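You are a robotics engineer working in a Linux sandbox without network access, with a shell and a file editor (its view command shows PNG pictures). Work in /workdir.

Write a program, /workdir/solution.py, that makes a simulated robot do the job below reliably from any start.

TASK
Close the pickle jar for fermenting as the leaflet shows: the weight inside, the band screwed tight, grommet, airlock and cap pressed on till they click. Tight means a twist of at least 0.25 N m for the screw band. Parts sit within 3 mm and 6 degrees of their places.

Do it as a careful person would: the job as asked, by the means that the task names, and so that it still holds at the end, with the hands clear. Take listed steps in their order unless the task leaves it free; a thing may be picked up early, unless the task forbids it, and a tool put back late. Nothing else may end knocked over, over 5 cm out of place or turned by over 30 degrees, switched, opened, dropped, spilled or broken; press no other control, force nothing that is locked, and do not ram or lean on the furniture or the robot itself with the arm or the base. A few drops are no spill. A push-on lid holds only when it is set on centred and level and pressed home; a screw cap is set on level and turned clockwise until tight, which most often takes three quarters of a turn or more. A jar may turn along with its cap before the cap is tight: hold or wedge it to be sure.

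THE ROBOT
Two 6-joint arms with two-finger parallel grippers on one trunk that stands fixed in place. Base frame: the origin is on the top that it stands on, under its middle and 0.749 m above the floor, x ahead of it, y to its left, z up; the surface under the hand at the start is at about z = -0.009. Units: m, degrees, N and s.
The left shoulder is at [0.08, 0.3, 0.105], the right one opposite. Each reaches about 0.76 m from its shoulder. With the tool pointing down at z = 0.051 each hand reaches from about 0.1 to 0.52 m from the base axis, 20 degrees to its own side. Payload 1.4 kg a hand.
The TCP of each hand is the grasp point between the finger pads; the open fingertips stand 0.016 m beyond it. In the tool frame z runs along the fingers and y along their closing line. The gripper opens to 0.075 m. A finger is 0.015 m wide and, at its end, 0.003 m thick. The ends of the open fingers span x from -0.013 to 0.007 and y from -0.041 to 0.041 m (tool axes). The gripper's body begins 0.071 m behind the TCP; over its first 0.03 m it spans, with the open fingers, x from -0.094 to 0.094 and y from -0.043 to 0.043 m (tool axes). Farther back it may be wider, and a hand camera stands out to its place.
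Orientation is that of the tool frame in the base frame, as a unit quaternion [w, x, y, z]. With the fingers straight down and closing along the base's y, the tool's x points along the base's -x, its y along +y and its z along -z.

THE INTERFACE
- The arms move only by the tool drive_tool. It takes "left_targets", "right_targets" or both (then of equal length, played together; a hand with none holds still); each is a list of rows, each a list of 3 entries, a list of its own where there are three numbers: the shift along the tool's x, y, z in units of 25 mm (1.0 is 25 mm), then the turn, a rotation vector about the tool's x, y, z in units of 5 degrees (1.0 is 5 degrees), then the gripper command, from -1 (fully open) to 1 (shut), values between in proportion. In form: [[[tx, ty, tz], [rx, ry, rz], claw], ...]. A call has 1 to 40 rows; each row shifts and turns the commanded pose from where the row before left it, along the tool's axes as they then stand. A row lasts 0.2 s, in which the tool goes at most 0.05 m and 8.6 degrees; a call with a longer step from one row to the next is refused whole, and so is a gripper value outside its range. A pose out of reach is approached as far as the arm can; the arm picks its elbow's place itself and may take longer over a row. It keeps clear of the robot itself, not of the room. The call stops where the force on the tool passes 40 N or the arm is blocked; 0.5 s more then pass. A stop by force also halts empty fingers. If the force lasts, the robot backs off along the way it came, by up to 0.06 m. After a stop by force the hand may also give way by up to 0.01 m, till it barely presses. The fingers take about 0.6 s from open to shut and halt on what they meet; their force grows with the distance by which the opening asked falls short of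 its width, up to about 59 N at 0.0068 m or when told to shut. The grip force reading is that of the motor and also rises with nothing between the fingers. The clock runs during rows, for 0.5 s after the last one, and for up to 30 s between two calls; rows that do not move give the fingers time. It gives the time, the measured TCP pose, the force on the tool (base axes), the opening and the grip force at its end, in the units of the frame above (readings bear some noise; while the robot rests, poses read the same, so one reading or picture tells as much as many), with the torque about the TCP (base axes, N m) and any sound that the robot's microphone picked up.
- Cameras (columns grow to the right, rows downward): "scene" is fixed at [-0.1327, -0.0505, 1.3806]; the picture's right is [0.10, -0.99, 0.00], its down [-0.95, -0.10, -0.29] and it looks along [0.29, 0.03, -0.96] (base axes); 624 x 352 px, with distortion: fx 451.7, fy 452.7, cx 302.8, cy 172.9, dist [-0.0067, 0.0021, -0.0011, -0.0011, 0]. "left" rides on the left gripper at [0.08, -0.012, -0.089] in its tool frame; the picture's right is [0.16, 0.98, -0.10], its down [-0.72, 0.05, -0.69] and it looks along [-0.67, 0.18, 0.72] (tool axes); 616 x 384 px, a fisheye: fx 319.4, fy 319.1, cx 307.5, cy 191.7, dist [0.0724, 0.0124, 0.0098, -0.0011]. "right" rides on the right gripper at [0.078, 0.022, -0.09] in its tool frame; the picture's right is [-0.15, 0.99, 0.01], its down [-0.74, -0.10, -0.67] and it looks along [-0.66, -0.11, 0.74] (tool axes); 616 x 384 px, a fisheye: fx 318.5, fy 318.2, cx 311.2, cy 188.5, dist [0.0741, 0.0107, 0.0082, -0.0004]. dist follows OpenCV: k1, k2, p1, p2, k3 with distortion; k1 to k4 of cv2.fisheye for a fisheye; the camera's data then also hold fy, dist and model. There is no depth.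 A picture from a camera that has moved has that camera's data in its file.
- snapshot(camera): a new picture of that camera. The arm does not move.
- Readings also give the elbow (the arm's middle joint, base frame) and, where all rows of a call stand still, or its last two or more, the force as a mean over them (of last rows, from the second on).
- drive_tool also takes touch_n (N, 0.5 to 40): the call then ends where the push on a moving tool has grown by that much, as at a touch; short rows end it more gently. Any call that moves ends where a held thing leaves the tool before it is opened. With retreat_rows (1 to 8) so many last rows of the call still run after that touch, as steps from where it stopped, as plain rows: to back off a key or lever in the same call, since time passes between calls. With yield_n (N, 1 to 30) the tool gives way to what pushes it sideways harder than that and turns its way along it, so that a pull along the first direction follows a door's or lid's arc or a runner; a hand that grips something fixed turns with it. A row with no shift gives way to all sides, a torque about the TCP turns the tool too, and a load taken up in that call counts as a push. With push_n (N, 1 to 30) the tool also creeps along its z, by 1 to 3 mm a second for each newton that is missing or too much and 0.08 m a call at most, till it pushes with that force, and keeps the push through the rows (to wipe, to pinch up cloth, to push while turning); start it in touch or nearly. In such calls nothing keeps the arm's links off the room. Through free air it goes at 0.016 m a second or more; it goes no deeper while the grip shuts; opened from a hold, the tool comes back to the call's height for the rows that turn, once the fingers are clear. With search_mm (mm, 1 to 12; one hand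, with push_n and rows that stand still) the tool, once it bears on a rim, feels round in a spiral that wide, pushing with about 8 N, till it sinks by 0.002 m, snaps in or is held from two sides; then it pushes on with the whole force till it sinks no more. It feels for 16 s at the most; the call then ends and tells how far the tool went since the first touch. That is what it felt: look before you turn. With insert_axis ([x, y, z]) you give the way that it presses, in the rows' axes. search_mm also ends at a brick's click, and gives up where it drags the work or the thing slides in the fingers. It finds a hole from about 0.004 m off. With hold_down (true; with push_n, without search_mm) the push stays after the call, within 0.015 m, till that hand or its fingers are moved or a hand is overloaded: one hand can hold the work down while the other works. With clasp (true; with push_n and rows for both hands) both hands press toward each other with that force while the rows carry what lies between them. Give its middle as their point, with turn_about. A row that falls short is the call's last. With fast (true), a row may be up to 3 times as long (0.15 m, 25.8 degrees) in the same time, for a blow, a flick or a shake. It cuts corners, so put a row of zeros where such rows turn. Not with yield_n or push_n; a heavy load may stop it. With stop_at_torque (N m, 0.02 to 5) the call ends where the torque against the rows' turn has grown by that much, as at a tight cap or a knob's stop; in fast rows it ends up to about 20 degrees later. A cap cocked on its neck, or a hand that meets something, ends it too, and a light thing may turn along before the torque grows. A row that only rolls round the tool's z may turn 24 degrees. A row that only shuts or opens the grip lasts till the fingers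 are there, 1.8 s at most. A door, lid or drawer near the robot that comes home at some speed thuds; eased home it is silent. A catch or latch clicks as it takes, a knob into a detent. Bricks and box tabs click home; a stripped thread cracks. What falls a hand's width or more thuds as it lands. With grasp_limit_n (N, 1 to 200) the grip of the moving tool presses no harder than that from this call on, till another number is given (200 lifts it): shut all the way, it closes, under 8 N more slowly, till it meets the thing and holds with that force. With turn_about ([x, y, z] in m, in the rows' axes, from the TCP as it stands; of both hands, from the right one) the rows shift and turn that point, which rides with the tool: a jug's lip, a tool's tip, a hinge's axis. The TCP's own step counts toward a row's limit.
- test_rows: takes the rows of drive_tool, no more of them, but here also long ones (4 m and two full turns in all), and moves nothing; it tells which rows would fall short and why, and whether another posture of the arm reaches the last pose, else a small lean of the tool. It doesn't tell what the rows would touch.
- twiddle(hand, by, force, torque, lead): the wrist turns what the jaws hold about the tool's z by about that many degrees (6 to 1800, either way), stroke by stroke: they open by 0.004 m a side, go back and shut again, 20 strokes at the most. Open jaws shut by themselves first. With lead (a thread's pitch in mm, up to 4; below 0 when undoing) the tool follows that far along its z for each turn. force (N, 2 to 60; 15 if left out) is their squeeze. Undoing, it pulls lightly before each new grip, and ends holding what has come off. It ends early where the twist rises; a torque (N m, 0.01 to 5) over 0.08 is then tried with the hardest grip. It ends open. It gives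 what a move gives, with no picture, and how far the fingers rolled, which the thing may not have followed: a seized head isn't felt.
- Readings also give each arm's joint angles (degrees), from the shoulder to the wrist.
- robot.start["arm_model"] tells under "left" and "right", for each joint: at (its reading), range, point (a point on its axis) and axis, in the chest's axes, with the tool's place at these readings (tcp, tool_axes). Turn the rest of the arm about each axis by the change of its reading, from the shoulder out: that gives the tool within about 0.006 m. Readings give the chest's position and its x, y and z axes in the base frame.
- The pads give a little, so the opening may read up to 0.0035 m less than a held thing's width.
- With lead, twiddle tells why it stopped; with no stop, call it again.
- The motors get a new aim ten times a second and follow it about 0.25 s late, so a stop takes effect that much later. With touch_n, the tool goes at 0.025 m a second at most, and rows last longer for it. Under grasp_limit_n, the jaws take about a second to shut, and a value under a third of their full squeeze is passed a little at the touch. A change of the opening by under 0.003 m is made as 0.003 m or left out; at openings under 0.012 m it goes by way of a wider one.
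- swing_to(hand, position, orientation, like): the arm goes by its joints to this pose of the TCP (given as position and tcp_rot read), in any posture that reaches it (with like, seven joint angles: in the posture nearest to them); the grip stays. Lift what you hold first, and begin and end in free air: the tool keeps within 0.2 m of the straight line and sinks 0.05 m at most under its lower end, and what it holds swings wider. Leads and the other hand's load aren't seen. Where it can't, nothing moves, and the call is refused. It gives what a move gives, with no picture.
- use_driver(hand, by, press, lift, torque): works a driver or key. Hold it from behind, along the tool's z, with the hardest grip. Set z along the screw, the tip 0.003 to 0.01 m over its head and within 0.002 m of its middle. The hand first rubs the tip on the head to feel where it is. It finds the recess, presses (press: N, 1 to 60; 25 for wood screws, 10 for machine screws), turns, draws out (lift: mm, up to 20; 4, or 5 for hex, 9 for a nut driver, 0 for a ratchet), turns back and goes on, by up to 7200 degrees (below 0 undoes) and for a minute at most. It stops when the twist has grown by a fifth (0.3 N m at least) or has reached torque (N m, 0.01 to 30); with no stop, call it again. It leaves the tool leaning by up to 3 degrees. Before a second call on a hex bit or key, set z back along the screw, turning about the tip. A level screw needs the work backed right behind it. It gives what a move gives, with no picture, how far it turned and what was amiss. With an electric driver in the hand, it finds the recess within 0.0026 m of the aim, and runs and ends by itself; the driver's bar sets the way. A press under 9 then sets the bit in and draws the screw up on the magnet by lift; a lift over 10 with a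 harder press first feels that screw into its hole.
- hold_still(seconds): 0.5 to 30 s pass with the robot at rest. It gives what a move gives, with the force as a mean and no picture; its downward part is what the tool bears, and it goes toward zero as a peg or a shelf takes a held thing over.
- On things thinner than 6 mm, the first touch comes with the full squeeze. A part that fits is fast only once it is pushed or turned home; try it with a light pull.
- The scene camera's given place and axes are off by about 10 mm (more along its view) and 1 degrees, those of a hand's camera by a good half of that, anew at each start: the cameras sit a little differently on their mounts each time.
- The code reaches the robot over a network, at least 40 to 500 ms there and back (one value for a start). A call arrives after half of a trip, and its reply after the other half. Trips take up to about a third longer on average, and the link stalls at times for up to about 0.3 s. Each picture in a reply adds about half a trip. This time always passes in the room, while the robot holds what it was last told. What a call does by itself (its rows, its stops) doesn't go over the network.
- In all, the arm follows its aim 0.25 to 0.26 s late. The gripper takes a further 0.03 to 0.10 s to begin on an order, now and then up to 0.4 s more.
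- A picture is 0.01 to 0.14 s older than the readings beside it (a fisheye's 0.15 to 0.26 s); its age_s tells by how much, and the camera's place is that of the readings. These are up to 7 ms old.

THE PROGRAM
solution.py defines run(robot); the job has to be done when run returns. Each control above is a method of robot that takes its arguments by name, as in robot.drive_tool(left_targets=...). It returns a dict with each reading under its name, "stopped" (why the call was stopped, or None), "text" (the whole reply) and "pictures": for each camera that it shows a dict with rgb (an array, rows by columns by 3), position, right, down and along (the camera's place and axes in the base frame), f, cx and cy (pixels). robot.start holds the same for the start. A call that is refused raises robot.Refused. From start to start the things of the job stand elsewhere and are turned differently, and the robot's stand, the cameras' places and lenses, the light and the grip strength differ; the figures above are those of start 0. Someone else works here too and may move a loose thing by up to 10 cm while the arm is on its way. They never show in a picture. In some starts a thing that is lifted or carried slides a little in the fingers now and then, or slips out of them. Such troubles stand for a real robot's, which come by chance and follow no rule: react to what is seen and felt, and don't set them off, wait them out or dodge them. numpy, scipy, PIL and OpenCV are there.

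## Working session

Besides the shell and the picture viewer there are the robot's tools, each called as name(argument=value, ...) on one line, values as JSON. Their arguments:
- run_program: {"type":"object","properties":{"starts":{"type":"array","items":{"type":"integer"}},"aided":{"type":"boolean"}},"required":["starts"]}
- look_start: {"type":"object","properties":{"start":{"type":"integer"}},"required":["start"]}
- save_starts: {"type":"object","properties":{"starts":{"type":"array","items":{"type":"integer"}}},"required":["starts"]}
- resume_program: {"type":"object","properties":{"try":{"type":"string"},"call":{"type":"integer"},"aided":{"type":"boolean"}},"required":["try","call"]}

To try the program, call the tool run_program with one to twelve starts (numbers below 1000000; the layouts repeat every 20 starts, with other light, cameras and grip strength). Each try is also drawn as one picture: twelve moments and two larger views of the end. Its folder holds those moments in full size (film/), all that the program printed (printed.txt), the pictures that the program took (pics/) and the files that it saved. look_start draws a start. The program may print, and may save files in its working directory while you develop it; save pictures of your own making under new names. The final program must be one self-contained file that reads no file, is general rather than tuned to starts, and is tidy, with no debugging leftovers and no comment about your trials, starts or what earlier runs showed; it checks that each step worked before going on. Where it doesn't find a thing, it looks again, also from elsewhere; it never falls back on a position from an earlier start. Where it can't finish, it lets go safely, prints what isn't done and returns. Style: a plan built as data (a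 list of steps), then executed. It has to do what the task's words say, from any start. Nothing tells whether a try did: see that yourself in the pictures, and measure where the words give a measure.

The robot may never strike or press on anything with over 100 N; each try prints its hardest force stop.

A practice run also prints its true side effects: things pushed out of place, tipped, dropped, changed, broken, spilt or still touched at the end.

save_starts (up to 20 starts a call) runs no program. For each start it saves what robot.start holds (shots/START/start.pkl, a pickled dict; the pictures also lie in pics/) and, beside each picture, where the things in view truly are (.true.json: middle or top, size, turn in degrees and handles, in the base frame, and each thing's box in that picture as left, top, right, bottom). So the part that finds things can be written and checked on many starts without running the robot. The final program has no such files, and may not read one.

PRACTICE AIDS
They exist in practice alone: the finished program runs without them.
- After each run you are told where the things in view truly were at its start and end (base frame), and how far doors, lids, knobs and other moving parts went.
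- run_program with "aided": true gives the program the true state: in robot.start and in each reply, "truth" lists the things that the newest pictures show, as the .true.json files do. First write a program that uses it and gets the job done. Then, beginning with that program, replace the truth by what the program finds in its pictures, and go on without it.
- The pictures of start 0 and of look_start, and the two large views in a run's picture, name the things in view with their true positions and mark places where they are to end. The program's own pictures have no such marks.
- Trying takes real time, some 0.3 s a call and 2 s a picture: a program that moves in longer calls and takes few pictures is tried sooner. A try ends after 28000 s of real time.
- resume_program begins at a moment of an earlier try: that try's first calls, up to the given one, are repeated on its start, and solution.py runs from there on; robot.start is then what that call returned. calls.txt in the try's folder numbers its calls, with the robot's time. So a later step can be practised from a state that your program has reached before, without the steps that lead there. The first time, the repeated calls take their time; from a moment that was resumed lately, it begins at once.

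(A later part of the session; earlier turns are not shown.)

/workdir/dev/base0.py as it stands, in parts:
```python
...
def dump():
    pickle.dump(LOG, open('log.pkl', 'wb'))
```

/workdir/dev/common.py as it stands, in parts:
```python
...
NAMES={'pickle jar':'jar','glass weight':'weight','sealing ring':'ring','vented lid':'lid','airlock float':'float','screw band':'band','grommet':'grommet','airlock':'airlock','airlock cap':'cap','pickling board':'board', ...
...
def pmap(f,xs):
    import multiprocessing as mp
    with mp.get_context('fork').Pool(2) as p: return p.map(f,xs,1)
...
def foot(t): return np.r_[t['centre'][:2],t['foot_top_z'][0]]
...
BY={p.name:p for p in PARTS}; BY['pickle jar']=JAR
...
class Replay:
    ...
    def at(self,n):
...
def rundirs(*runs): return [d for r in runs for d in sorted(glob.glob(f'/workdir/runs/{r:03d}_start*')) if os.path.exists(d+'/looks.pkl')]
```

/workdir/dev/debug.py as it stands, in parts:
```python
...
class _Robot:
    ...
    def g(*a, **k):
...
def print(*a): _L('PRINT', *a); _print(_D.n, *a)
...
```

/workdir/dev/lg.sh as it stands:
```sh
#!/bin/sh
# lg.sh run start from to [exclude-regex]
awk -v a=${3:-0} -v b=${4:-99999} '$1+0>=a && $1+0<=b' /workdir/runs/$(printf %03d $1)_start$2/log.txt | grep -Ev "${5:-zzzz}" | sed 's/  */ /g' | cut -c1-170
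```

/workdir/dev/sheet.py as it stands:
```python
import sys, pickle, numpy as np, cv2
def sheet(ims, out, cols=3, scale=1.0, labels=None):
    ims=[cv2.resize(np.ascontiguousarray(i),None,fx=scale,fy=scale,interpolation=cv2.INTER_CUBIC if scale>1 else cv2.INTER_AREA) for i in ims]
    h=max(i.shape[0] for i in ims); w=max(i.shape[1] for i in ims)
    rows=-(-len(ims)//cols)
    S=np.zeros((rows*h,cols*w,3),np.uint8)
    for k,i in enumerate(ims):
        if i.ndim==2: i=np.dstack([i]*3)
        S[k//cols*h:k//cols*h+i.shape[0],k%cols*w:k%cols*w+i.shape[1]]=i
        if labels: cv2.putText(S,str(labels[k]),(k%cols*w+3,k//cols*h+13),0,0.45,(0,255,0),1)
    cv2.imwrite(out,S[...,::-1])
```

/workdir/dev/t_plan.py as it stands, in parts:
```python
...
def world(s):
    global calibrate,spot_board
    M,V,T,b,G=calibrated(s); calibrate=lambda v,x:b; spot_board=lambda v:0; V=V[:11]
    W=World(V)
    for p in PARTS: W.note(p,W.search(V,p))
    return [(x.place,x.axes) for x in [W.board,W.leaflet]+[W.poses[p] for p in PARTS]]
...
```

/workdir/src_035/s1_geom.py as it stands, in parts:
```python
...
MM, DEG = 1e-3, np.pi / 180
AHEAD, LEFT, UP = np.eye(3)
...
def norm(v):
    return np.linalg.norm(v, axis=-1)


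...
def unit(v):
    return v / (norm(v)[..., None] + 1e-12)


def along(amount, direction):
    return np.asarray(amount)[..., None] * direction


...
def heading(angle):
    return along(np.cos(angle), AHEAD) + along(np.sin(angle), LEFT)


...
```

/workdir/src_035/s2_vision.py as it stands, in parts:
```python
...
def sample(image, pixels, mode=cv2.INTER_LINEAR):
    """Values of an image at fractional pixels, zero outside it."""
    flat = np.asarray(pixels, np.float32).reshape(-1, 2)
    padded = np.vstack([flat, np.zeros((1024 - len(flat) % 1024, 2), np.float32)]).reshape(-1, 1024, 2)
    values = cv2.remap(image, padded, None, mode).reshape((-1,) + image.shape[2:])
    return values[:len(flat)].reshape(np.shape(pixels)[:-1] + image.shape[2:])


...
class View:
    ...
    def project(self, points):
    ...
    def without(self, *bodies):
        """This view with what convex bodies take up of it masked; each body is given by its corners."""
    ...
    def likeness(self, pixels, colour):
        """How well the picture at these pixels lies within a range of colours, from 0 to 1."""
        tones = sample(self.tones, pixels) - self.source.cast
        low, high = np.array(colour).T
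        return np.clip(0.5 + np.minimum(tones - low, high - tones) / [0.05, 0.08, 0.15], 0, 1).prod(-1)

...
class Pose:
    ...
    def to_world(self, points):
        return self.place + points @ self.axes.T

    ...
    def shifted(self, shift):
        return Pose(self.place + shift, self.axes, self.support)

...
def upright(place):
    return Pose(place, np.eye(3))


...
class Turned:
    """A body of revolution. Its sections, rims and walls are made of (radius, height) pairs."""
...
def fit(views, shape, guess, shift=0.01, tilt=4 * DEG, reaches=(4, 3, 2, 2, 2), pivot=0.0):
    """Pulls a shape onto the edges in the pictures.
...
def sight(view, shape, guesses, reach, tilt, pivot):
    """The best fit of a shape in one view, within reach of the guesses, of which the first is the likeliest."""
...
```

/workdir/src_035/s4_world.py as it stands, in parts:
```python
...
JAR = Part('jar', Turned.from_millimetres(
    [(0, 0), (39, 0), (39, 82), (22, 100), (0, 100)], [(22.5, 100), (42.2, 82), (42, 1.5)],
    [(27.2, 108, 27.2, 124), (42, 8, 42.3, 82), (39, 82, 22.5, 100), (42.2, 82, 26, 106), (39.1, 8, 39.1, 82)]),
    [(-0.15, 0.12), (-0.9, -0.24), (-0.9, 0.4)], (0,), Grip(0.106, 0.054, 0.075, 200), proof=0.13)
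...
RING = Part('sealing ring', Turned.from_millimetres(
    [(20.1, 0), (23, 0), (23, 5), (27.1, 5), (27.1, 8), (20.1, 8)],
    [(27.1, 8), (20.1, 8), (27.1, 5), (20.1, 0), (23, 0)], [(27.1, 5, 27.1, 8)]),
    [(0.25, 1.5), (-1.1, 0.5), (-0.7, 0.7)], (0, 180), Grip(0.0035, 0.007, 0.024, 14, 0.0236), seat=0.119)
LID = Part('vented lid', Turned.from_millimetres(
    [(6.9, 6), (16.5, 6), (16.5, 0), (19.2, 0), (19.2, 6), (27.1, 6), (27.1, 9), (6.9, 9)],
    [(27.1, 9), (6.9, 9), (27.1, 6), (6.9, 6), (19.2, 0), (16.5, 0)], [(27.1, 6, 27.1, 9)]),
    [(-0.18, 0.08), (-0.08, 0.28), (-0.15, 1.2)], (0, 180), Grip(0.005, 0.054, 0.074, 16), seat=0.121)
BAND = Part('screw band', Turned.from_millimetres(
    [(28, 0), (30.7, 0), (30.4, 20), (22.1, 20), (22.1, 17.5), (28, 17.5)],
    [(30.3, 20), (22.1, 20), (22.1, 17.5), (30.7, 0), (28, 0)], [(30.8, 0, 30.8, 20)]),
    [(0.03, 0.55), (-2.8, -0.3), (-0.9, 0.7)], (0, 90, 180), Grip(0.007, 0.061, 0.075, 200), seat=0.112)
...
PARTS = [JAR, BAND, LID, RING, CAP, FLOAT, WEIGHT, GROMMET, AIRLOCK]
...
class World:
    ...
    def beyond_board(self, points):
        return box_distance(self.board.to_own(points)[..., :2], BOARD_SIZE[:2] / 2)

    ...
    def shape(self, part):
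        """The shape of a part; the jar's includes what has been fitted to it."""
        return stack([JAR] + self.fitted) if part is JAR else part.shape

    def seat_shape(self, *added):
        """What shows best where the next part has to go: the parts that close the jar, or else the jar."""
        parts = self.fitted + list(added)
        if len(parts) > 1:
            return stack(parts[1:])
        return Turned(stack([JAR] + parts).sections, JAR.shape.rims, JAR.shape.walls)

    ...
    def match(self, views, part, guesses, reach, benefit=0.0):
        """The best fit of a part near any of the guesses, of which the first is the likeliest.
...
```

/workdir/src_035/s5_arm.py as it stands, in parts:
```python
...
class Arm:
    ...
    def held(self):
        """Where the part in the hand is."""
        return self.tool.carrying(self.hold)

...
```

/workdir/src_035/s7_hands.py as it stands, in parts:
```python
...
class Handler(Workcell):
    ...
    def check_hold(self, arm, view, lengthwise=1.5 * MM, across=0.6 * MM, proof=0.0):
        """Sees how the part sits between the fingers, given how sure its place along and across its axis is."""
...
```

View /workdir/v/b.png

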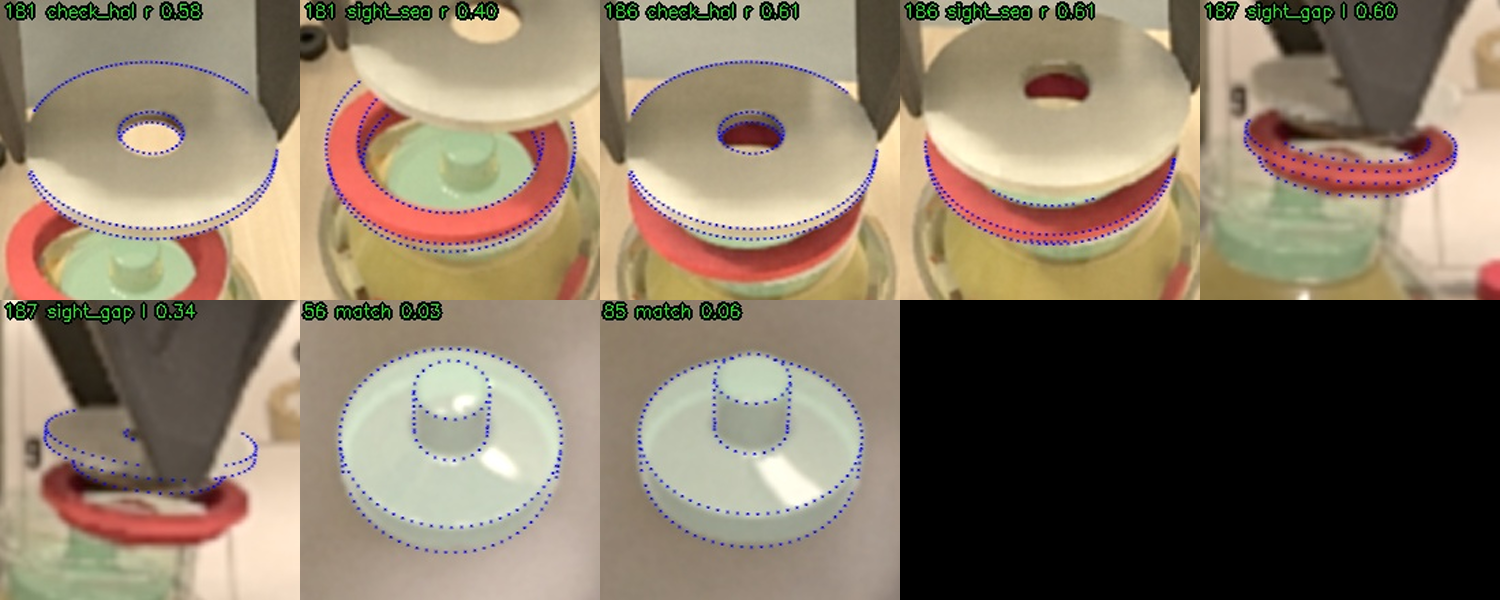

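View /workdir/v/a.png

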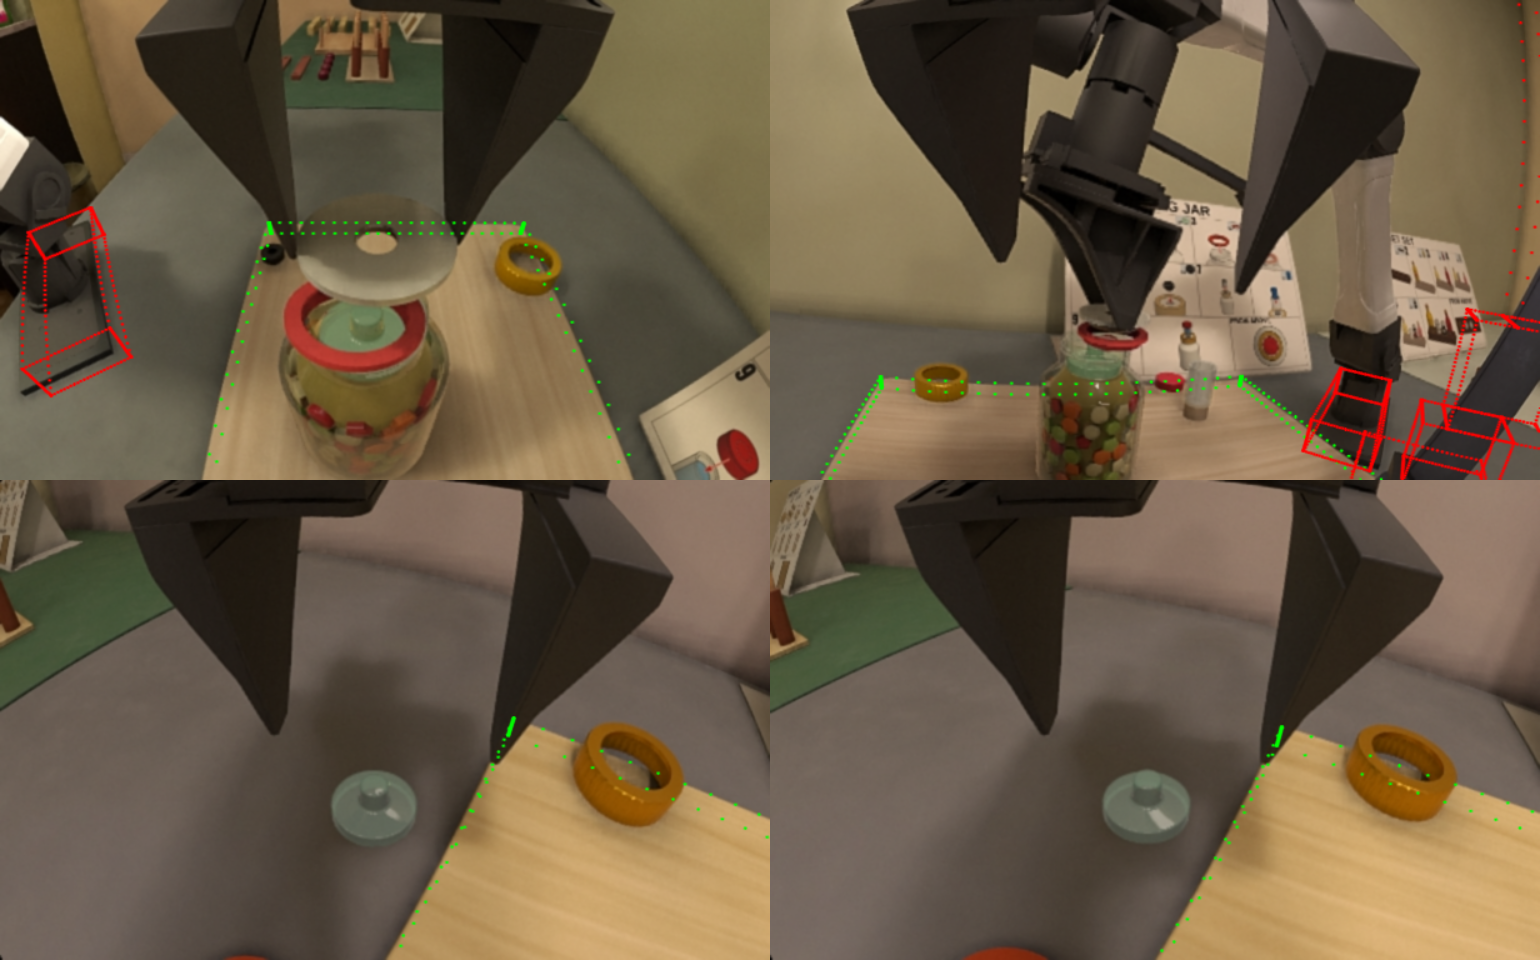

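```bash
cd /workdir/dev; ./lg.sh 36 404 128 166 'lower \(|head pan' | cut -c1-170 | head -80; python - <<'E'
import pickle,numpy as np
r=pickle.load(open('/workdir/runs/036_start404/rec.pkl','rb'))
last=None
for n in range(140,300):
    T={t['name']:t for t in r[n][2].get('truth',[])}
    if 'sealing ring' in T and 'pickle jar' in T:
        d=tuple(np.round((np.array(T['sealing ring']['centre'])-T['pickle jar']['centre'])*1e3))+(T['sealing ring']['tilt'],)
        if d!=last: print(n,d,T['pickle jar']['centre'])
        last=d
E
```

```text
 128 l n3 (218 12 163) e(0.7 2.9 -0.3) F(0 1 -2) Mz-0.02 w6.7 me(-0.3 1.0 12.9) t0.2 T(1 1 14) t1
 129 sight check_hold ['l'] r27 s0.64 d(-0.6 0.6 0.6) ax(0.4 0.0) sd(1.0 0.6 1.4)
 129 hold sealing ring (-2.3 23.0 1.2) ax(-9.7 0.0)
 129 sight sight_seat ['l'] r42 s0.35 d(-0.5 0.5 1.0) ax(0.2 -0.0) sd(0.6 0.4 1.2)
 129 SEAT sealing ring own mid(0.1 0.7 12.0) t0.4 T(1 1 14) t1
 130 sight sight_gap ['r'] r42 s0.26 d(0.6 1.7 0.3) ax(-0.2 0.1) sd(1.3 1.7 1.3)
 130 sight sight_gap ['r'] r27 s0.41 d(1.1 2.4 -0.5) ax(0.6 0.4) sd(2.2 3.0 1.6)
 130 SEAT sealing ring side mid(0.7 3.7 12.5) t0.4 T(1 1 14) t1
 131 l n3 (218 12 163) e(0.9 3.4 -0.1) F(-0 1 -1) Mz0.06 w6.7 me(-0.2 1.3 13.0) t0.3 T(1 0 14) t1
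 132 l n3 (217 11 163) e(-0.1 3.4 0.3) F(-0 1 -2) Mz0.04 w6.7 me(-1.0 0.3 13.4) t0.0 T(1 -1 14) t1
 133 l n3 (219 9 163) e(0.1 1.6 0.6) F(-2 4 -3) Mz0.00 w6.7 me(0.1 -1.9 13.3) t0.2 T(2 -3 14) t1
 134 l n3 (219 9 164) e(1.0 0.9 1.1) F(1 -1 1) Mz0.00 w6.7 me(0.9 -1.2 13.6) t0.2 T(2 -3 14) t1
 135 l n3 (219 9 164) e(1.2 0.5 1.4) F(1 -2 2) Mz-0.02 w6.7 me(0.8 -1.2 13.6) t0.2 T(2 -3 14) t1
 136 l n3 (218 11 163) e(0.5 1.7 1.1) F(1 -3 1) Mz0.01 w6.7 me(-0.3 0.6 13.0) t0.2 T(1 -1 14) t1
 137 sight check_hold ['l'] r27 s0.64 d(-0.1 0.2 0.7) ax(0.2 0.1) sd(0.9 0.6 1.4)
 137 hold sealing ring (-2.3 23.1 0.9) ax(-9.6 0.0)
 137 sight sight_seat ['l'] r42 s0.39 d(0.6 0.3 -0.7) ax(0.1 0.3) sd(0.6 0.4 1.2)
 137 SEAT sealing ring own mid(-0.9 0.3 14.1) t0.2 T(1 -1 14) t1
 138 sight sight_gap ['r'] r42 s0.25 d(2.1 2.9 -1.1) ax(0.0 -0.0) sd(1.3 1.7 1.3)
 138 sight sight_gap ['r'] r27 s0.44 d(0.4 2.3 -0.3) ax(-0.0 -0.0) sd(2.2 3.0 1.6)
 138 SEAT sealing ring side mid(0.1 3.0 13.1) t0.2 T(1 -1 14) t1
 138 PRESENTED sealing ring l p10 me(-0.9 0.7 13.8) T(1 -1 14) t1
 139 l n3 (218 12 157) e(-0.0 3.2 1.1) F(2 -4 2) Mz0.03 w6.7 me(-0.9 2.3 8.2) t0.4 T(0 0 8) t1
 140 l n3 (219 10 159) e(-0.2 2.7 2.6) F(-2 4 -2) Mz-0.01 w6.7 me(-0.5 0.0 9.5) t0.2 T(1 -2 9) t1
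 141 l n3 (219 9 156) e(-0.0 1.1 1.5) F(2 -2 2) Mz-0.01 w6.7 me(0.2 -1.7 7.2) t0.3 T(2 -3 7) t1
 142 l n3 (219 8 158) e(0.2 -0.6 2.7) F(-1 3 -2) Mz-0.05 w6.7 me(0.4 -2.1 9.0) t0.4 T(3 -3 9) t1
 143 l n3 (219 11 156) e(0.5 1.0 1.3) F(2 -4 2) Mz0.03 w6.7 me(0.5 0.5 7.3) t0.2 T(2 -2 7) t1
 144 l n3 (219 11 154) e(-0.3 1.4 1.3) F(1 -3 3) Mz0.04 w6.7 me(-0.3 0.9 4.5) t0.2 T(1 -1 4) t1
 145 l n3 (218 11 153) e(-0.7 2.0 2.8) F(1 -2 2) Mz0.02 w6.7 me(-0.6 1.1 4.1) t0.3 T(1 -1 4) t1
 146 l n3 (218 12 150) e(-1.0 2.4 1.7) F(2 -4 4) Mz0.00 w6.7 me(-0.9 1.6 0.9) t0.4 T(1 0 1) t0
 147 l n3 (219 12 150) e(-1.1 3.5 3.4) F(1 -3 7) Mz-0.01 w6.7 me(-0.5 1.7 0.6) t0.4 T(1 0 1) t0
 148 l n3 (218 12 149) e(-1.5 3.5 5.1) F(1 -3 9) Mz-0.01 w6.7 me(-0.7 1.5 0.2) t0.1 T(1 0 1) t0
 148 LOWERED -0.8 T(1 0 1) t0
 149 sight check_hold ['l'] r27 s0.66 d(-0.5 0.4 -0.3) ax(-0.3 -0.1) sd(1.0 0.6 1.4)
 149 hold sealing ring (-2.1 23.0 0.8) ax(-9.4 -0.3)
 149 let_go
 150 l n3 (219 12 150) e(-0.3 2.3 3.4) F(1 -3 7) Mz0.03 w6.7 me(-0.4 2.0 0.1) t0.6 T(1 0 1) t0
 151 l n3 (219 12 150) e(-0.0 2.4 3.1) F(0 -2 7) Mz0.02 w6.7 me(-0.2 2.1 0.1) t0.6 T(1 0 1) t0
 152 l n2 (219 13 149) e(0.4 3.3 2.5) F(-0 -1 3) Mz0.02 w15.7 T(1 0 0) t0
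 153 l n5 (220 11 164) e(0.5 0.8 0.4) F(-2 3 -2) Mz0.04 w15.7 T(1 0 0) t0
 154 l n5 (216 15 193) e(-0.3 1.2 0.4) F(-1 3 -2) Mz-0.04 w15.7 T(1 0 0) t0
 154 inspect
 155 l n4 (216 47 207) e(-0.2 2.2 -0.3) F(1 -2 2) Mz0.02 w74.8 T(1 0 0) t0
 155 watch left True q(-58 90 -71 3 -2 -4) d0.19
 156 sight views_of_top ['l'] r27 s0.74 d(-1.0 1.3 0.5) ax(-0.1 -0.1) sd(0.9 1.0 1.6)
 156 sight inspect ['l'] r39 s0.75 d(-0.1 0.1 0.1) ax(-0.3 -0.2) sd(0.7 0.8 1.4)
 156 like 0.98
 157 r n3 (139 -122 229) e(0.8 -2.6 1.3) F(-1 0 2) Mz-0.05 w74.5 T(1 0 0) t0
 157 watch right True q(70 131 -100 12 -8 6) d0.31
 158 sight views_of_top ['r'] r27 s0.66 d(1.9 4.5 1.5) ax(0.0 -0.1) sd(1.9 2.6 1.5)
 158 sight inspect ['r'] r39 s0.67 d(1.3 1.9 -0.8) ax(-0.1 -0.5) sd(1.6 2.1 1.4)
 158 like 0.98
 158 blend (5.4 -3.9 -0.1) of (3.7 -4.4 0.0) (9.6 -2.2 0.0)
 158 blend (0.4 -0.1 0.1) of (-0.6 0.9 0.9) (0.3 -0.7 0.8)
 158 blend (0.4 -0.1 0.1) of (-0.6 0.9 0.9) (0.3 -0.7 0.8)
 158 blend (5.4 -3.9 -0.1) of (3.7 -4.4 0.0) (9.6 -2.2 0.0)
 158 INSPECT sealing ring True me(0.4 -0.1 0.1) t0.4 T(1 0 0) t0
 158 === lay the lid on the ring t=320.9
 158 present
 158 take
 158 grip left cost 3.9 q(-52 48 -53 22 -13 31) pitch 18
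 158 grip right cost 2.3 q(37 70 -87 29 -5 19) pitch 12
 159 l n25 (206 456 270) e(-1.3 2.6 3.3) F(0 1 0) Mz0.02 w74.8 T(348 -89 13) t0
 160 r n15 (335 -89 78) e(-1.2 -1.3 1.3) F(-3 -3 -2) Mz0.04 w74.5 T(348 -89 13) t0
 161 note vented lid True s0.65 (347 -85 11) t0.6 T(348 -89 13) t0
 161 weigh 8.2 -> (346.9 -85.2 7.4)
 161 grip right cost 3.3 q(37 71 -89 30 -5 19) pitch 12
 162 r n6 (344 -86 41) e(0.4 0.1 2.7) F(-0 0 1) Mz0.00 w74.5 T(348 -89 13) t0
 163 r n3 (343 -86 39) e(-0.0 -0.0 2.5) F(-0 -0 2) Mz0.02 w74.5 T(348 -89 13) t0
 164 r n3 (344 -87 36) e(-0.1 -0.6 1.3) F(-0 0 2) Mz-0.02 w74.5 T(348 -89 13) t0
 165 r n3 (345 -86 34) e(0.1 -0.4 1.7) F(-0 -0 2) Mz-0.01 w74.5 T(348 -89 13) t0
 166 r n3 (344 -86 32) e(-0.5 -0.8 1.7) F(0 0 2) Mz-0.02 w74.5 T(348 -89 13) t0
140 (np.float64(1.0), np.float64(-2.0), np.float64(70.0), 1) [0.242, 0.018, 0.07]
141 (np.float64(2.0), np.float64(-3.0), np.float64(68.0), 1) [0.242, 0.018, 0.07]
142 (np.float64(3.0), np.float64(-3.0), np.float64(70.0), 1) [0.242, 0.018, 0.07]
143 (np.float64(2.0), np.float64(-2.0), np.float64(68.0), 1) [0.242, 0.018, 0.07]
144 (np.float64(1.0), np.float64(-1.0), np.float64(65.0), 1) [0.242, 0.018, 0.07]
146 (np.float64(1.0), np.float64(0.0), np.float64(62.0), 0) [0.242, 0.018, 0.07]
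152 (np.float64(1.0), np.float64(0.0), np.float64(61.0), 0) [0.242, 0.018, 0.07]
172 (np.float64(-9.0), np.float64(-6.0), np.float64(66.0), 11) [0.242, 0.018, 0.07]
184 (np.float64(-9.0), np.float64(-7.0), np.float64(66.0), 0) [0.242, 0.018, 0.07]
195 (np.float64(-10.0), np.float64(-6.0), np.float64(66.0), 3) [0.242, 0.018, 0.07]
196 (np.float64(-10.0), np.float64(-6.0), np.float64(66.0), 2) [0.242, 0.018, 0.07]
198 (np.float64(-9.0), np.float64(-6.0), np.float64(66.0), 13) [0.242, 0.018, 0.07]
217 (np.float64(-6.0), np.float64(-6.0), np.float64(67.0), 17) [0.242, 0.018, 0.07]
218 (np.float64(-6.0), np.float64(-6.0), np.float64(66.0), 18) [0.242, 0.018, 0.07]
219 (np.float64(-6.0), np.float64(-8.0), np.float64(66.0), 17) [0.242, 0.018, 0.07]
235 (np.float64(-8.0), np.float64(-4.0), np.float64(64.0), 12) [0.236, 0.008, 0.073]
237 (np.float64(-7.0), np.float64(-2.0), np.float64(65.0), 11) [0.237, 0.011, 0.071]
238 (np.float64(-6.0), np.float64(-1.0), np.float64(65.0), 16) [0.237, 0.011, 0.07]
251 (np.float64(-3.0), np.float64(-2.0), np.float64(61.0), 4) [0.231, 0.012, 0.073]
252 (np.float64(-3.0), np.float64(-1.0), np.float64(60.0), 4) [0.231, 0.012, 0.073]
253 (np.float64(-1.0), np.float64(0.0), np.float64(61.0), 0) [0.234, 0.013, 0.07]
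```

```bash
cd /workdir/dev; cat > st_mover.py <<'E'
import pickle,numpy as np,glob,collections
names=['pickle jar','glass weight','sealing ring','vented lid','airlock float','screw band','grommet','airlock','airlock cap']
cnt=collections.Counter(); N=0
for d in sorted(glob.glob('/workdir/runs/02[0-8]*')+glob.glob('/workdir/runs/03*')):
    try: r=pickle.load(open(d+'/rec.pkl','rb'))
    except Exception: continue
    N+=1
    last={}; near={}; out=[]; hands=None
    for n,c in enumerate(r):
        if not isinstance(c[2],dict): continue
        if 'left_position' in c[2]: hands=np.array([c[2]['left_position'],c[2]['right_position']])
        for k,p in last.items():
            near[k]=min(near.get(k,9),np.linalg.norm(hands-p,axis=1).min())
        for t in c[2].get('truth',[]):
            k=t['name']
            if k not in names: continue
            p=np.array(t['centre'])
            if k in last and np.linalg.norm(p-last[k])>.004 and near[k]>.07:
                j=last.get('pickle jar'); on=k!='pickle jar' and np.linalg.norm((last[k]-j)[:2])<.03
                out.append(f"{n}:{k.split()[-1]}{'*ONJAR*' if on else ''} {np.linalg.norm(p-last[k])*1e3:.0f}mm(h{near[k]*100:.0f})"); cnt[k,on]+=1
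            last[k]=p; near[k]=np.linalg.norm(hands-p,axis=1).min()
    if out: print(d.split('/')[-1],' '.join(out[:8]))
print(N,cnt)
E
python st_mover.py | cut -c1-200 | tail -90
```

```text
020_start34 99:ring 47mm(h7) 100:ring 21mm(h8)
020_start43 560:jar 8mm(h13) 560:weight*ONJAR* 15mm(h8) 560:ring*ONJAR* 16mm(h7) 560:band*ONJAR* 15mm(h7) 561:jar 6mm(h15) 561:weight*ONJAR* 9mm(h10) 561:ring*ONJAR* 10mm(h9) 561:lid*ONJAR* 10mm(h9)
020_start45 109:lid 10mm(h26)
020_start48 39:jar 7mm(h7) 230:jar 5mm(h8)
020_start53 40:jar 7mm(h7)
022_start74 32:cap 4mm(h10) 67:jar 11mm(h7) 68:jar 14mm(h7) 70:jar 95mm(h7)
022_start75 44:ring 4mm(h13) 44:band 4mm(h16)
022_start77 581:jar 8mm(h12) 581:weight*ONJAR* 9mm(h8)
022_start79 289:jar 5mm(h8)
024_start82 228:jar 6mm(h8) 326:jar 16mm(h7) 391:jar 23mm(h9) 411:jar 30mm(h8)
024_start85 120:lid 9mm(h26) 263:jar 5mm(h9)
024_start91 21:jar 67mm(h16)
027_start117 677:jar 11mm(h9) 678:jar 29mm(h9) 679:jar 20mm(h7) 680:jar 17mm(h9) 850:jar 8mm(h9) 851:jar 31mm(h9) 852:jar 23mm(h7) 853:jar 17mm(h9)
027_start88 103:jar 5mm(h7) 104:jar 6mm(h7)
028_start121 313:jar 7mm(h8) 499:jar 8mm(h10)
028_start125 116:lid 11mm(h26)
028_start128 132:jar 9mm(h7) 134:jar 5mm(h7)
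028_start134 133:jar 4mm(h7) 190:ring 61mm(h8)
031_start214 41:jar 4mm(h7) 239:jar 5mm(h9)
031_start216 244:jar 9mm(h8) 269:jar 7mm(h8) 270:jar 18mm(h8) 272:jar 12mm(h8) 274:jar 15mm(h7) 276:jar 7mm(h7) 277:jar 5mm(h8) 281:jar 7mm(h7)
031_start217 37:jar 16mm(h7) 39:jar 33mm(h7)
031_start218 250:jar 10mm(h8) 251:jar 16mm(h8) 253:jar 5mm(h8) 268:jar 378mm(h8) 348:jar 266mm(h9) 348:float 9mm(h20) 348:grommet 8mm(h12) 348:airlock 8mm(h14)
031_start224 239:jar 6mm(h8)
032_start213 425:jar 8mm(h8) 426:jar 7mm(h7) 743:grommet*ONJAR* 19mm(h7) 778:grommet*ONJAR* 10mm(h7) 786:grommet*ONJAR* 6mm(h7) 793:grommet*ONJAR* 5mm(h7) 801:grommet*ONJAR* 5mm(h7) 808:grommet*ONJAR*
032_start216 303:jar 9mm(h7) 1284:jar 15mm(h11) 1285:jar 8mm(h11)
032_start218 285:jar 4mm(h8) 337:jar 8mm(h7) 567:jar 9mm(h14) 567:weight*ONJAR* 10mm(h9) 567:ring*ONJAR* 9mm(h8) 567:lid*ONJAR* 10mm(h7) 567:band*ONJAR* 9mm(h8) 568:jar 9mm(h13)
032_start261 281:jar 10mm(h7) 414:jar 10mm(h10) 415:jar 7mm(h10)
032_start262 293:jar 9mm(h7) 620:jar 9mm(h14) 620:weight*ONJAR* 9mm(h9) 620:ring*ONJAR* 9mm(h7) 620:lid*ONJAR* 9mm(h7) 620:band*ONJAR* 9mm(h7) 621:jar 5mm(h13) 621:weight*ONJAR* 5mm(h9)
032_start263 286:jar 7mm(h7) 287:jar 7mm(h7) 409:jar 11mm(h10)
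032_start268 41:jar 12mm(h7) 42:jar 5mm(h8) 309:jar 10mm(h8) 551:jar 11mm(h13) 551:weight*ONJAR* 12mm(h8) 551:ring*ONJAR* 12mm(h7) 551:band*ONJAR* 11mm(h7) 552:jar 5mm(h14)
032_start269 279:jar 7mm(h7)
033_start213 367:jar 8mm(h8) 368:jar 7mm(h7)
033_start273 404:jar 4mm(h9) 450:jar 8mm(h8) 451:jar 6mm(h7) 858:grommet 31mm(h24)
033_start278 53:jar 7mm(h8) 54:jar 19mm(h8) 60:jar 555mm(h8) 161:jar 356mm(h7) 163:jar 11mm(h7)
034_start273 330:float 63mm(h13)
034_start278 42:jar 7mm(h7)
034_start285 117:lid 11mm(h26)
034_start286 339:float 60mm(h17)
034_start292 393:grommet 18mm(h7)
036_start404 172:ring*ONJAR* 13mm(h18) 235:jar 12mm(h9) 251:jar 7mm(h9) 253:jar 4mm(h8)
103 Counter({('pickle jar', False): 92, ('grommet', np.True_): 26, ('glass weight', np.True_): 12, ('sealing ring', np.True_): 10, ('screw band', np.True_): 10, ('vented lid', np.True_): 9, ('sealing 
```

```bash
cd /workdir/dev; cat > t_window.py <<'E'
from common import *
def wedges(shape):
    corners=np.vstack([*shape.sections,shape.rims,*shape.walls])
    cuts=[along(corners[:,0],heading(a))+along(corners[:,1],UP) for a in np.arange(17)*np.pi/8]
    return [np.vstack(p) for p in zip(cuts,cuts[1:])]
def one(d):
    R=Replay(d); J=R.job; out=[]; prev=None
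    for L in R.looks:
        if L['caller']!='sight_seat': continue
        load=L['arms'][L['side']]['load']
        if load not in('sealing ring','vented lid','screw band'): continue
        v=R.at(L); a=v.arm; W=J.world; shape=W.seat_shape(); part=a.load
        t,j=v.T[NAMES[part.name]],v.T['jar']
        T=np.array(t['centre'])-foot(j)-(part.seat+part.shape.middle)*UP
        first=(a.held.place-W.poses[JAR].at(part.seat))[2]>{RING:.022,LID:.023,BAND:.035}[part]
        J.check_hold(a,v); res={}
        for name,vv in (('hull',v.without(a.held.to_world(part.shape.hull))),('win',v.without(*[a.held.to_world(w) for w in wedges(part.shape)]))):
            s=sight(vv,shape,[W.poses[JAR]],.015 if first else .007,.3*DEG,shape.height)
            e=a.held.at(part.shape.middle)-s.at(shape.height)-(part.seat+part.shape.middle-shape.height)*UP-T
            res[name]=(s.support,e)
        body=Turned(W.shape(JAR).sections,JAR.shape.rims,JAR.shape.walls)
        b=sight(vv,body,[s],.012,.3*DEG,shape.height); ray=unit(s.at(shape.height)-v.eye); g=b.at(shape.height)-s.at(shape.height)
        b0=fit([vv],body,s,2*MM,.3*DEG,pivot=shape.height)
        res['body']=(b.support,norm(g-ray*(g@ray)),b0.support)
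        top=W.fitted[-1]; res['like']=top.likeness([vv],s.shifted(top.seat*UP))
        out.append((f"{R.name}:{L['n']}",part.name,first,res))
    return out
O=sum(pmap(one,rundirs(27,28,30,31,32,33,34,36)),[])
pickle.dump(O,open('/tmp/window.pkl','wb'))
E
time python t_window.py; cat > t_window2.py <<'E'
import pickle,numpy as np
O=pickle.load(open('/tmp/window.pkl','rb'))
for p in('sealing ring','vented lid','screw band'):
  for f in(True,False):
    X=[o for o in O if o[1]==p and o[2]==f]; print(p,f,len(X))
    for k in('hull','win'):
        s=np.array([o[3][k][0] for o in X]); e=np.array([o[3][k][1] for o in X])*1e3; h=np.linalg.norm(e[:,:2],axis=1)
        print('  ',k,'s',np.percentile(s,[0,5,50]).round(2),'xy',np.percentile(h,[50,90,97]).round(1),'z',np.percentile(e[:,2],[5,50,95]).round(1),[f'{X[i][0]} {h[i]:.0f} s{s[i]:.2f}' for i in np.argsort(-h)[:3]])
    b=np.array([o[3]['body'] for o in X]); print('   body s',np.percentile(b[:,0],[0,5,50]).round(2),'gap',(np.percentile(b[:,1],[50,90,97])*1e3).round(1),[f'{X[i][0]} {b[i,1]*1e3:.0f} s{b[i,0]:.2f}/{b[i,2]:.2f}' for i in np.argsort(-b[:,1])[:5]])
    l=np.array([o[3]['like'] for o in X]); print('   like',[f'{X[i][0]} {l[i]:.2f}' for i in np.argsort(l)[:5]])
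E
python t_window2.py
```

```text
sealing ring True 76
   hull s [0.24 0.3  0.38] xy [1.2 4.  6.8] z [-4.5 -0.6  3.1] ['033:273:127 11 s0.24', '036:344:122 7 s0.43', '027:98:205 7 s0.43']
   win s [0.24 0.3  0.38] xy [1.2 4.  6.8] z [-4.5 -0.6  3.1] ['033:273:127 11 s0.24', '036:344:122 7 s0.43', '027:98:205 7 s0.43']
   body s [0.24 0.31 0.4 ] gap [0.2 0.4 0.8] ['030:209:117 3 s0.36/0.32', '027:81:170 2 s0.41/0.36', '028:120:89 1 s0.40/0.41', '034:287:129 1 s0.40/0.35', '031:219:122 1 s0.41/0.41']
   like ['034:273:172 0.49', '034:273:163 0.49', '034:273:191 0.50', '034:273:153 0.51', '034:273:182 0.52']
sealing ring False 102
   hull s [0.22 0.29 0.39] xy [1.1 3.8 5.7] z [-4.9 -0.8  5.2] ['033:273:134 8 s0.22', '036:344:127 6 s0.44', '027:98:211 6 s0.43']
   win s [0.22 0.29 0.39] xy [1.1 3.8 5.7] z [-4.9 -0.9  5.2] ['033:273:134 8 s0.22', '036:344:127 6 s0.44', '027:98:211 6 s0.43']
   body s [0.22 0.3  0.4 ] gap [0.2 0.4 1.6] ['036:304:124 4 s0.37/0.32', '030:204:130 3 s0.44/0.39', '034:285:143 2 s0.51/0.41', '028:138:216 2 s0.48/0.38', '034:280:131 1 s0.49/0.49']
   like ['034:273:197 0.32', '034:273:201 0.36', '036:324:315 0.49', '036:324:311 0.52', '033:273:258 0.66']
vented lid True 67
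   hull s [0.4  0.55 0.63] xy [0.8 1.6 1.8] z [-1.3  0.   1.1] ['036:404:181 11 s0.40', '027:117:292 2 s0.63', '028:128:288 2 s0.64']
   win s [0.4  0.55 0.63] xy [0.8 1.6 1.8] z [-1.3  0.   1.1] ['036:404:181 11 s0.40', '027:117:292 2 s0.63', '028:128:288 2 s0.64']
   body s [0.28 0.35 0.47] gap [2.2 3.3 4.5] ['036:404:181 6 s0.47/0.13', '027:117:292 5 s0.37/0.33', '027:88:275 5 s0.38/0.28', '033:213:230 4 s0.42/0.36', '027:96:176 4 s0.46/0.37']
   like ['033:273:339 0.19', '034:273:270 0.19', '034:292:183 0.43', '028:123:376 0.84', '030:207:199 0.87']
vented lid False 82
   hull s [0.36 0.48 0.54] xy [0.7 1.5 2. ] z [-0.6  0.4  2.3] ['036:404:186 12 s0.61', '027:117:297 2 s0.49', '027:88:281 2 s0.54']
   win s [0.34 0.45 0.52] xy [0.7 1.5 2. ] z [-0.9  0.3  1.8] ['036:404:186 12 s0.61', '027:117:297 2 s0.50', '027:88:281 2 s0.56']
   body s [0.27 0.31 0.45] gap [2.5 3.8 5.1] ['036:404:186 7 s0.43/0.12', '028:123:383 6 s0.29/0.23', '027:88:264 5 s0.31/0.27', '027:88:281 5 s0.32/0.27', '032:216:180 4 s0.48/0.34']
   like ['028:127:194 0.14', '033:273:347 0.20', '033:273:343 0.28', '034:273:277 0.28', '034:287:266 0.31']
screw band True 74
   hull s [0.22 0.4  0.48] xy [ 1.3  2.9 15. ] z [-3.3  1.3  8.6] ['036:344:221 25 s0.30', '031:218:254 22 s0.22', '031:216:273 17 s0.42']
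   win s [0.22 0.4  0.49] xy [1.1 2.9 6. ] z [-2.7  0.4  8.7] ['031:218:254 22 s0.22', '031:216:273 15 s0.39', '028:120:179 6 s0.45']
   body s [0.2  0.25 0.45] gap [2.2 5.3 7.8] ['031:218:254 13 s0.22/0.05', '031:216:273 13 s0.20/0.13', '030:209:199 8 s0.37/0.22', '027:92:304 8 s0.42/0.36', '028:138:310 7 s0.41/0.37']
   like ['027:96:214 0.00', '028:127:242 0.00', '031:218:254 0.00', '031:216:273 0.00', '027:117:375 0.00']
screw band False 94
   hull s [0.27 0.42 0.63] xy [1.5 3.2 4.5] z [-4.5 -1.1  7.7] ['036:344:230 34 s0.30', '036:344:227 34 s0.27', '031:244:210 5 s0.36']
   win s [0.2  0.42 0.66] xy [1.1 4.3 5.3] z [-3.9 -0.7  1.9] ['036:344:230 34 s0.25', '036:344:227 34 s0.20', '032:216:217 6 s0.54']
   body s [0.18 0.27 0.45] gap [ 1.9  3.5 10.1] ['036:344:227 15 s0.18/0.08', '034:285:284 12 s0.29/0.26', '031:216:279 11 s0.31/0.11', '036:344:230 10 s0.19/0.03', '036:404:285 4 s0.41/0.36']
   like ['027:117:382 0.00', '027:115:333 0.00', '027:81:273 0.00', '027:117:385 0.00', '027:83:224 0.00']
real	5m26.128s
user	10m4.379s
sys	0m31.588s
```

```bash
cd /workdir/dev; cat > st_col.py <<'E'
from common import *
import re
def one(d):
    try: R=Replay(d)
    except Exception: return []
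    out=[]; looks={l['n']:l for l in R.looks if l['caller'] in('examine','close_view')}; seen=set()
    for l in open(d+'/log.txt'):
        m=re.match(r' *(\d+) +note (.*) (True|False) s(\S+) \((.*?)\) t(\S+) T\((.*?)\)',l)
        if m and int(m.group(1)) in looks and float(m.group(6))<6 and m.group(2) not in seen:
            p=BY[m.group(2)]; c=np.array(m.group(5).split(),float)*MM; T=np.array(m.group(7).split(),float)*MM
            if norm(c-T)>.02: continue
            seen.add(p.name)
            try: v=R.at(looks[int(m.group(1))])
            except Exception: continue
            pose=upright(c-p.shape.middle*UP); px=v.project(pose.to_world(p.shape.core)); px=px[sample(v.clear,px)>.5]
            if len(px)<10: continue
            out.append((R.name+':'+m.group(1),p.name,R.job.world.beyond_board(c)>0,np.median(sample(v.tones,px)-v.source.cast,0),p.likeness([v],pose)))
    return out
O=sum(pmap(one,rundirs(22,24,27,28,30,31,32,33,34,36)),[])
for p in PARTS:
    print(p.name,p.colour)
    for off in(0,1):
        X=[o for o in O if o[1]==p.name and o[2]==off]
        if not X: continue
        t=np.array([o[3] for o in X]); k=np.array([o[4] for o in X])
        print('  ',['board','table'][off],len(X),*[np.percentile(t[:,i],[0,5,50,95,100]).round(2) for i in range(3)],[f'{X[i][0]} {k[i]:.2f}' for i in np.argsort(k)[:3]])
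E
time python st_col.py; cd ..; grep -h "^ *2[5-9] *note.*False" runs/02[2-8]*/log.txt runs/03*/log.txt | cut -c1-110
```

```text
jar [(-0.15, 0.12), (-0.9, -0.24), (-0.9, 0.4)]
   board 81 [-0.08 -0.03  0.01  0.06  0.11] [-0.81 -0.72 -0.47 -0.3  -0.22] [-0.58 -0.48 -0.27 -0.08  0.06] ['027:115:81 0.39', '027:96:50 0.45', '028:128:120 0.49']
   table 1 [0.06 0.06 0.06 0.06 0.06] [-0.42 -0.42 -0.42 -0.42 -0.42] [-0.39 -0.39 -0.39 -0.39 -0.39] ['024:91:56 0.68']
screw band [(0.03, 0.55), (-2.8, -0.3), (-0.9, 0.7)]
   board 71 [0.04 0.15 0.26 0.36 0.4 ] [-1.76 -1.46 -0.86 -0.48 -0.37] [-0.52 -0.44 -0.18  0.32  0.66] ['027:115:53 0.51', '027:117:98 0.57', '022:75:55 0.66']
   table 1 [0.23 0.23 0.23 0.23 0.23] [-0.46 -0.46 -0.46 -0.46 -0.46] [-0.67 -0.67 -0.67 -0.67 -0.67] ['027:89:195 0.78']
vented lid [(-0.18, 0.08), (-0.08, 0.28), (-0.15, 1.2)]
   board 76 [-0.1  -0.08 -0.03  0.01  0.03] [-0.05 -0.02  0.04  0.1   0.13] [-0.2  -0.05  0.16  0.45  0.6 ] ['027:89:149 0.38', '027:83:149 0.58', '030:209:137 0.66']
   table 14 [-0.05 -0.04 -0.03  0.01  0.02] [-0.01 -0.01  0.04  0.08  0.08] [-0.16 -0.14  0.06  0.27  0.31] ['027:92:242 0.57', '034:292:162 0.64', '032:262:147 0.78']
sealing ring [(0.25, 1.5), (-1.1, 0.5), (-0.7, 0.7)]
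   board 64 [0.6  0.7  0.85 1.03 1.15] [-1.44 -0.99 -0.28  0.05  0.17] [-0.25 -0.2  -0.05  0.22  0.27] ['024:94:100 0.17', '034:273:132 0.19', '034:292:114 0.21']
   table 19 [0.65 0.74 0.85 1.06 1.08] [-1.09 -1.   -0.2   0.11  0.11] [-0.39 -0.28 -0.16  0.06  0.13] ['036:344:103 0.30', '022:44:97 0.49', '034:284:117 0.52']
airlock cap [(0.3, 3.0), (-1.8, 1.6), (-0.9, 0.7)]
   board 61 [0.57 0.79 1.05 1.33 1.4 ] [-0.99 -0.7  -0.01  0.4   0.53] [-0.38 -0.31 -0.11  0.27  0.37] ['032:268:503 0.90', '028:128:615 0.94', '027:88:582 0.96']
   table 12 [0.81 0.82 1.02 1.49 1.58] [-0.9  -0.71 -0.01  0.39  0.43] [-0.45 -0.42 -0.29  0.02  0.13] ['027:115:602 0.85', '034:295:566 0.85', '024:95:517 0.86']
airlock float [(-2.2, -0.12), (0.18, 1.4), (-1.5, 0.6)]
   board 66 [-0.83 -0.67 -0.49 -0.36 -0.33] [0.27 0.31 0.42 0.53 0.59] [-0.93 -0.78 -0.56 -0.14  0.22] ['022:79:29 0.83', '036:324:622 0.83', '034:286:446 0.86']
   table 16 [-0.81 -0.79 -0.6  -0.45 -0.42] [0.37 0.42 0.48 0.59 0.62] [-1.09 -0.98 -0.66  0.08  0.15] ['027:89:404 0.97', '024:93:647 0.98', '022:61:29 0.98']
glass weight [(-0.32, -0.09), (-0.2, 0.06), (-0.6, 0.4)]
   board 67 [-0.22 -0.21 -0.15 -0.12 -0.1 ] [-0.14 -0.12 -0.05 -0.01  0.02] [-0.49 -0.39 -0.22 -0.06  0.02] ['034:286:62 0.54', '027:92:29 0.62', '034:273:66 0.66']
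   table 13 [-0.22 -0.21 -0.19 -0.16 -0.16] [-0.03 -0.03  0.02  0.1   0.11] [-0.55 -0.49 -0.31 -0.15 -0.12] ['036:324:56 0.02', '036:344:55 0.16', '034:284:69 0.58']
grommet [(-0.2, 0.2), (-0.25, 0.3), (-3.0, -0.6)]
   board 78 [-0.05 -0.04  0.    0.05  0.07] [-0.12 -0.04  0.04  0.1   0.11] [-2.01 -1.81 -1.56 -1.27 -1.05] ['022:43:320 0.93', '032:269:334 0.95', '027:88:29 0.95']
   table 8 [-0.05 -0.04 -0.02  0.01  0.02] [-0.03 -0.03  0.07  0.12  0.12] [-1.76 -1.74 -1.63 -1.38 -1.34] ['024:80:312 0.84', '028:120:277 0.85', '034:280:329 0.90']
airlock [(-0.11, 0.05), (-0.06, 0.2), (-0.55, 0.3)]
   board 85 [-0.08 -0.07 -0.02  0.01  0.02] [-0.06 -0.02  0.03  0.1   0.1 ] [-0.43 -0.32 -0.15  0.05  0.18] ['022:74:29 0.54', '028:134:29 0.65', '034:284:414 0.66']
  29   note grommet False s0.22 (178 280 4) t139.5 T(362 100 15) t0
  27  note vented lid False s0.10 (376 208 12) t3.0 T(414 84 12) t0
  27  note jar False s0.11 (228 -192 61) t0.8 T(160 -194 60) t0
  27  note glass weight False s0.10 (455 185 4) t1.5 T(459 180 5) t0
real	0m33.512s
user	1m0.729s
sys	0m3.790s
```

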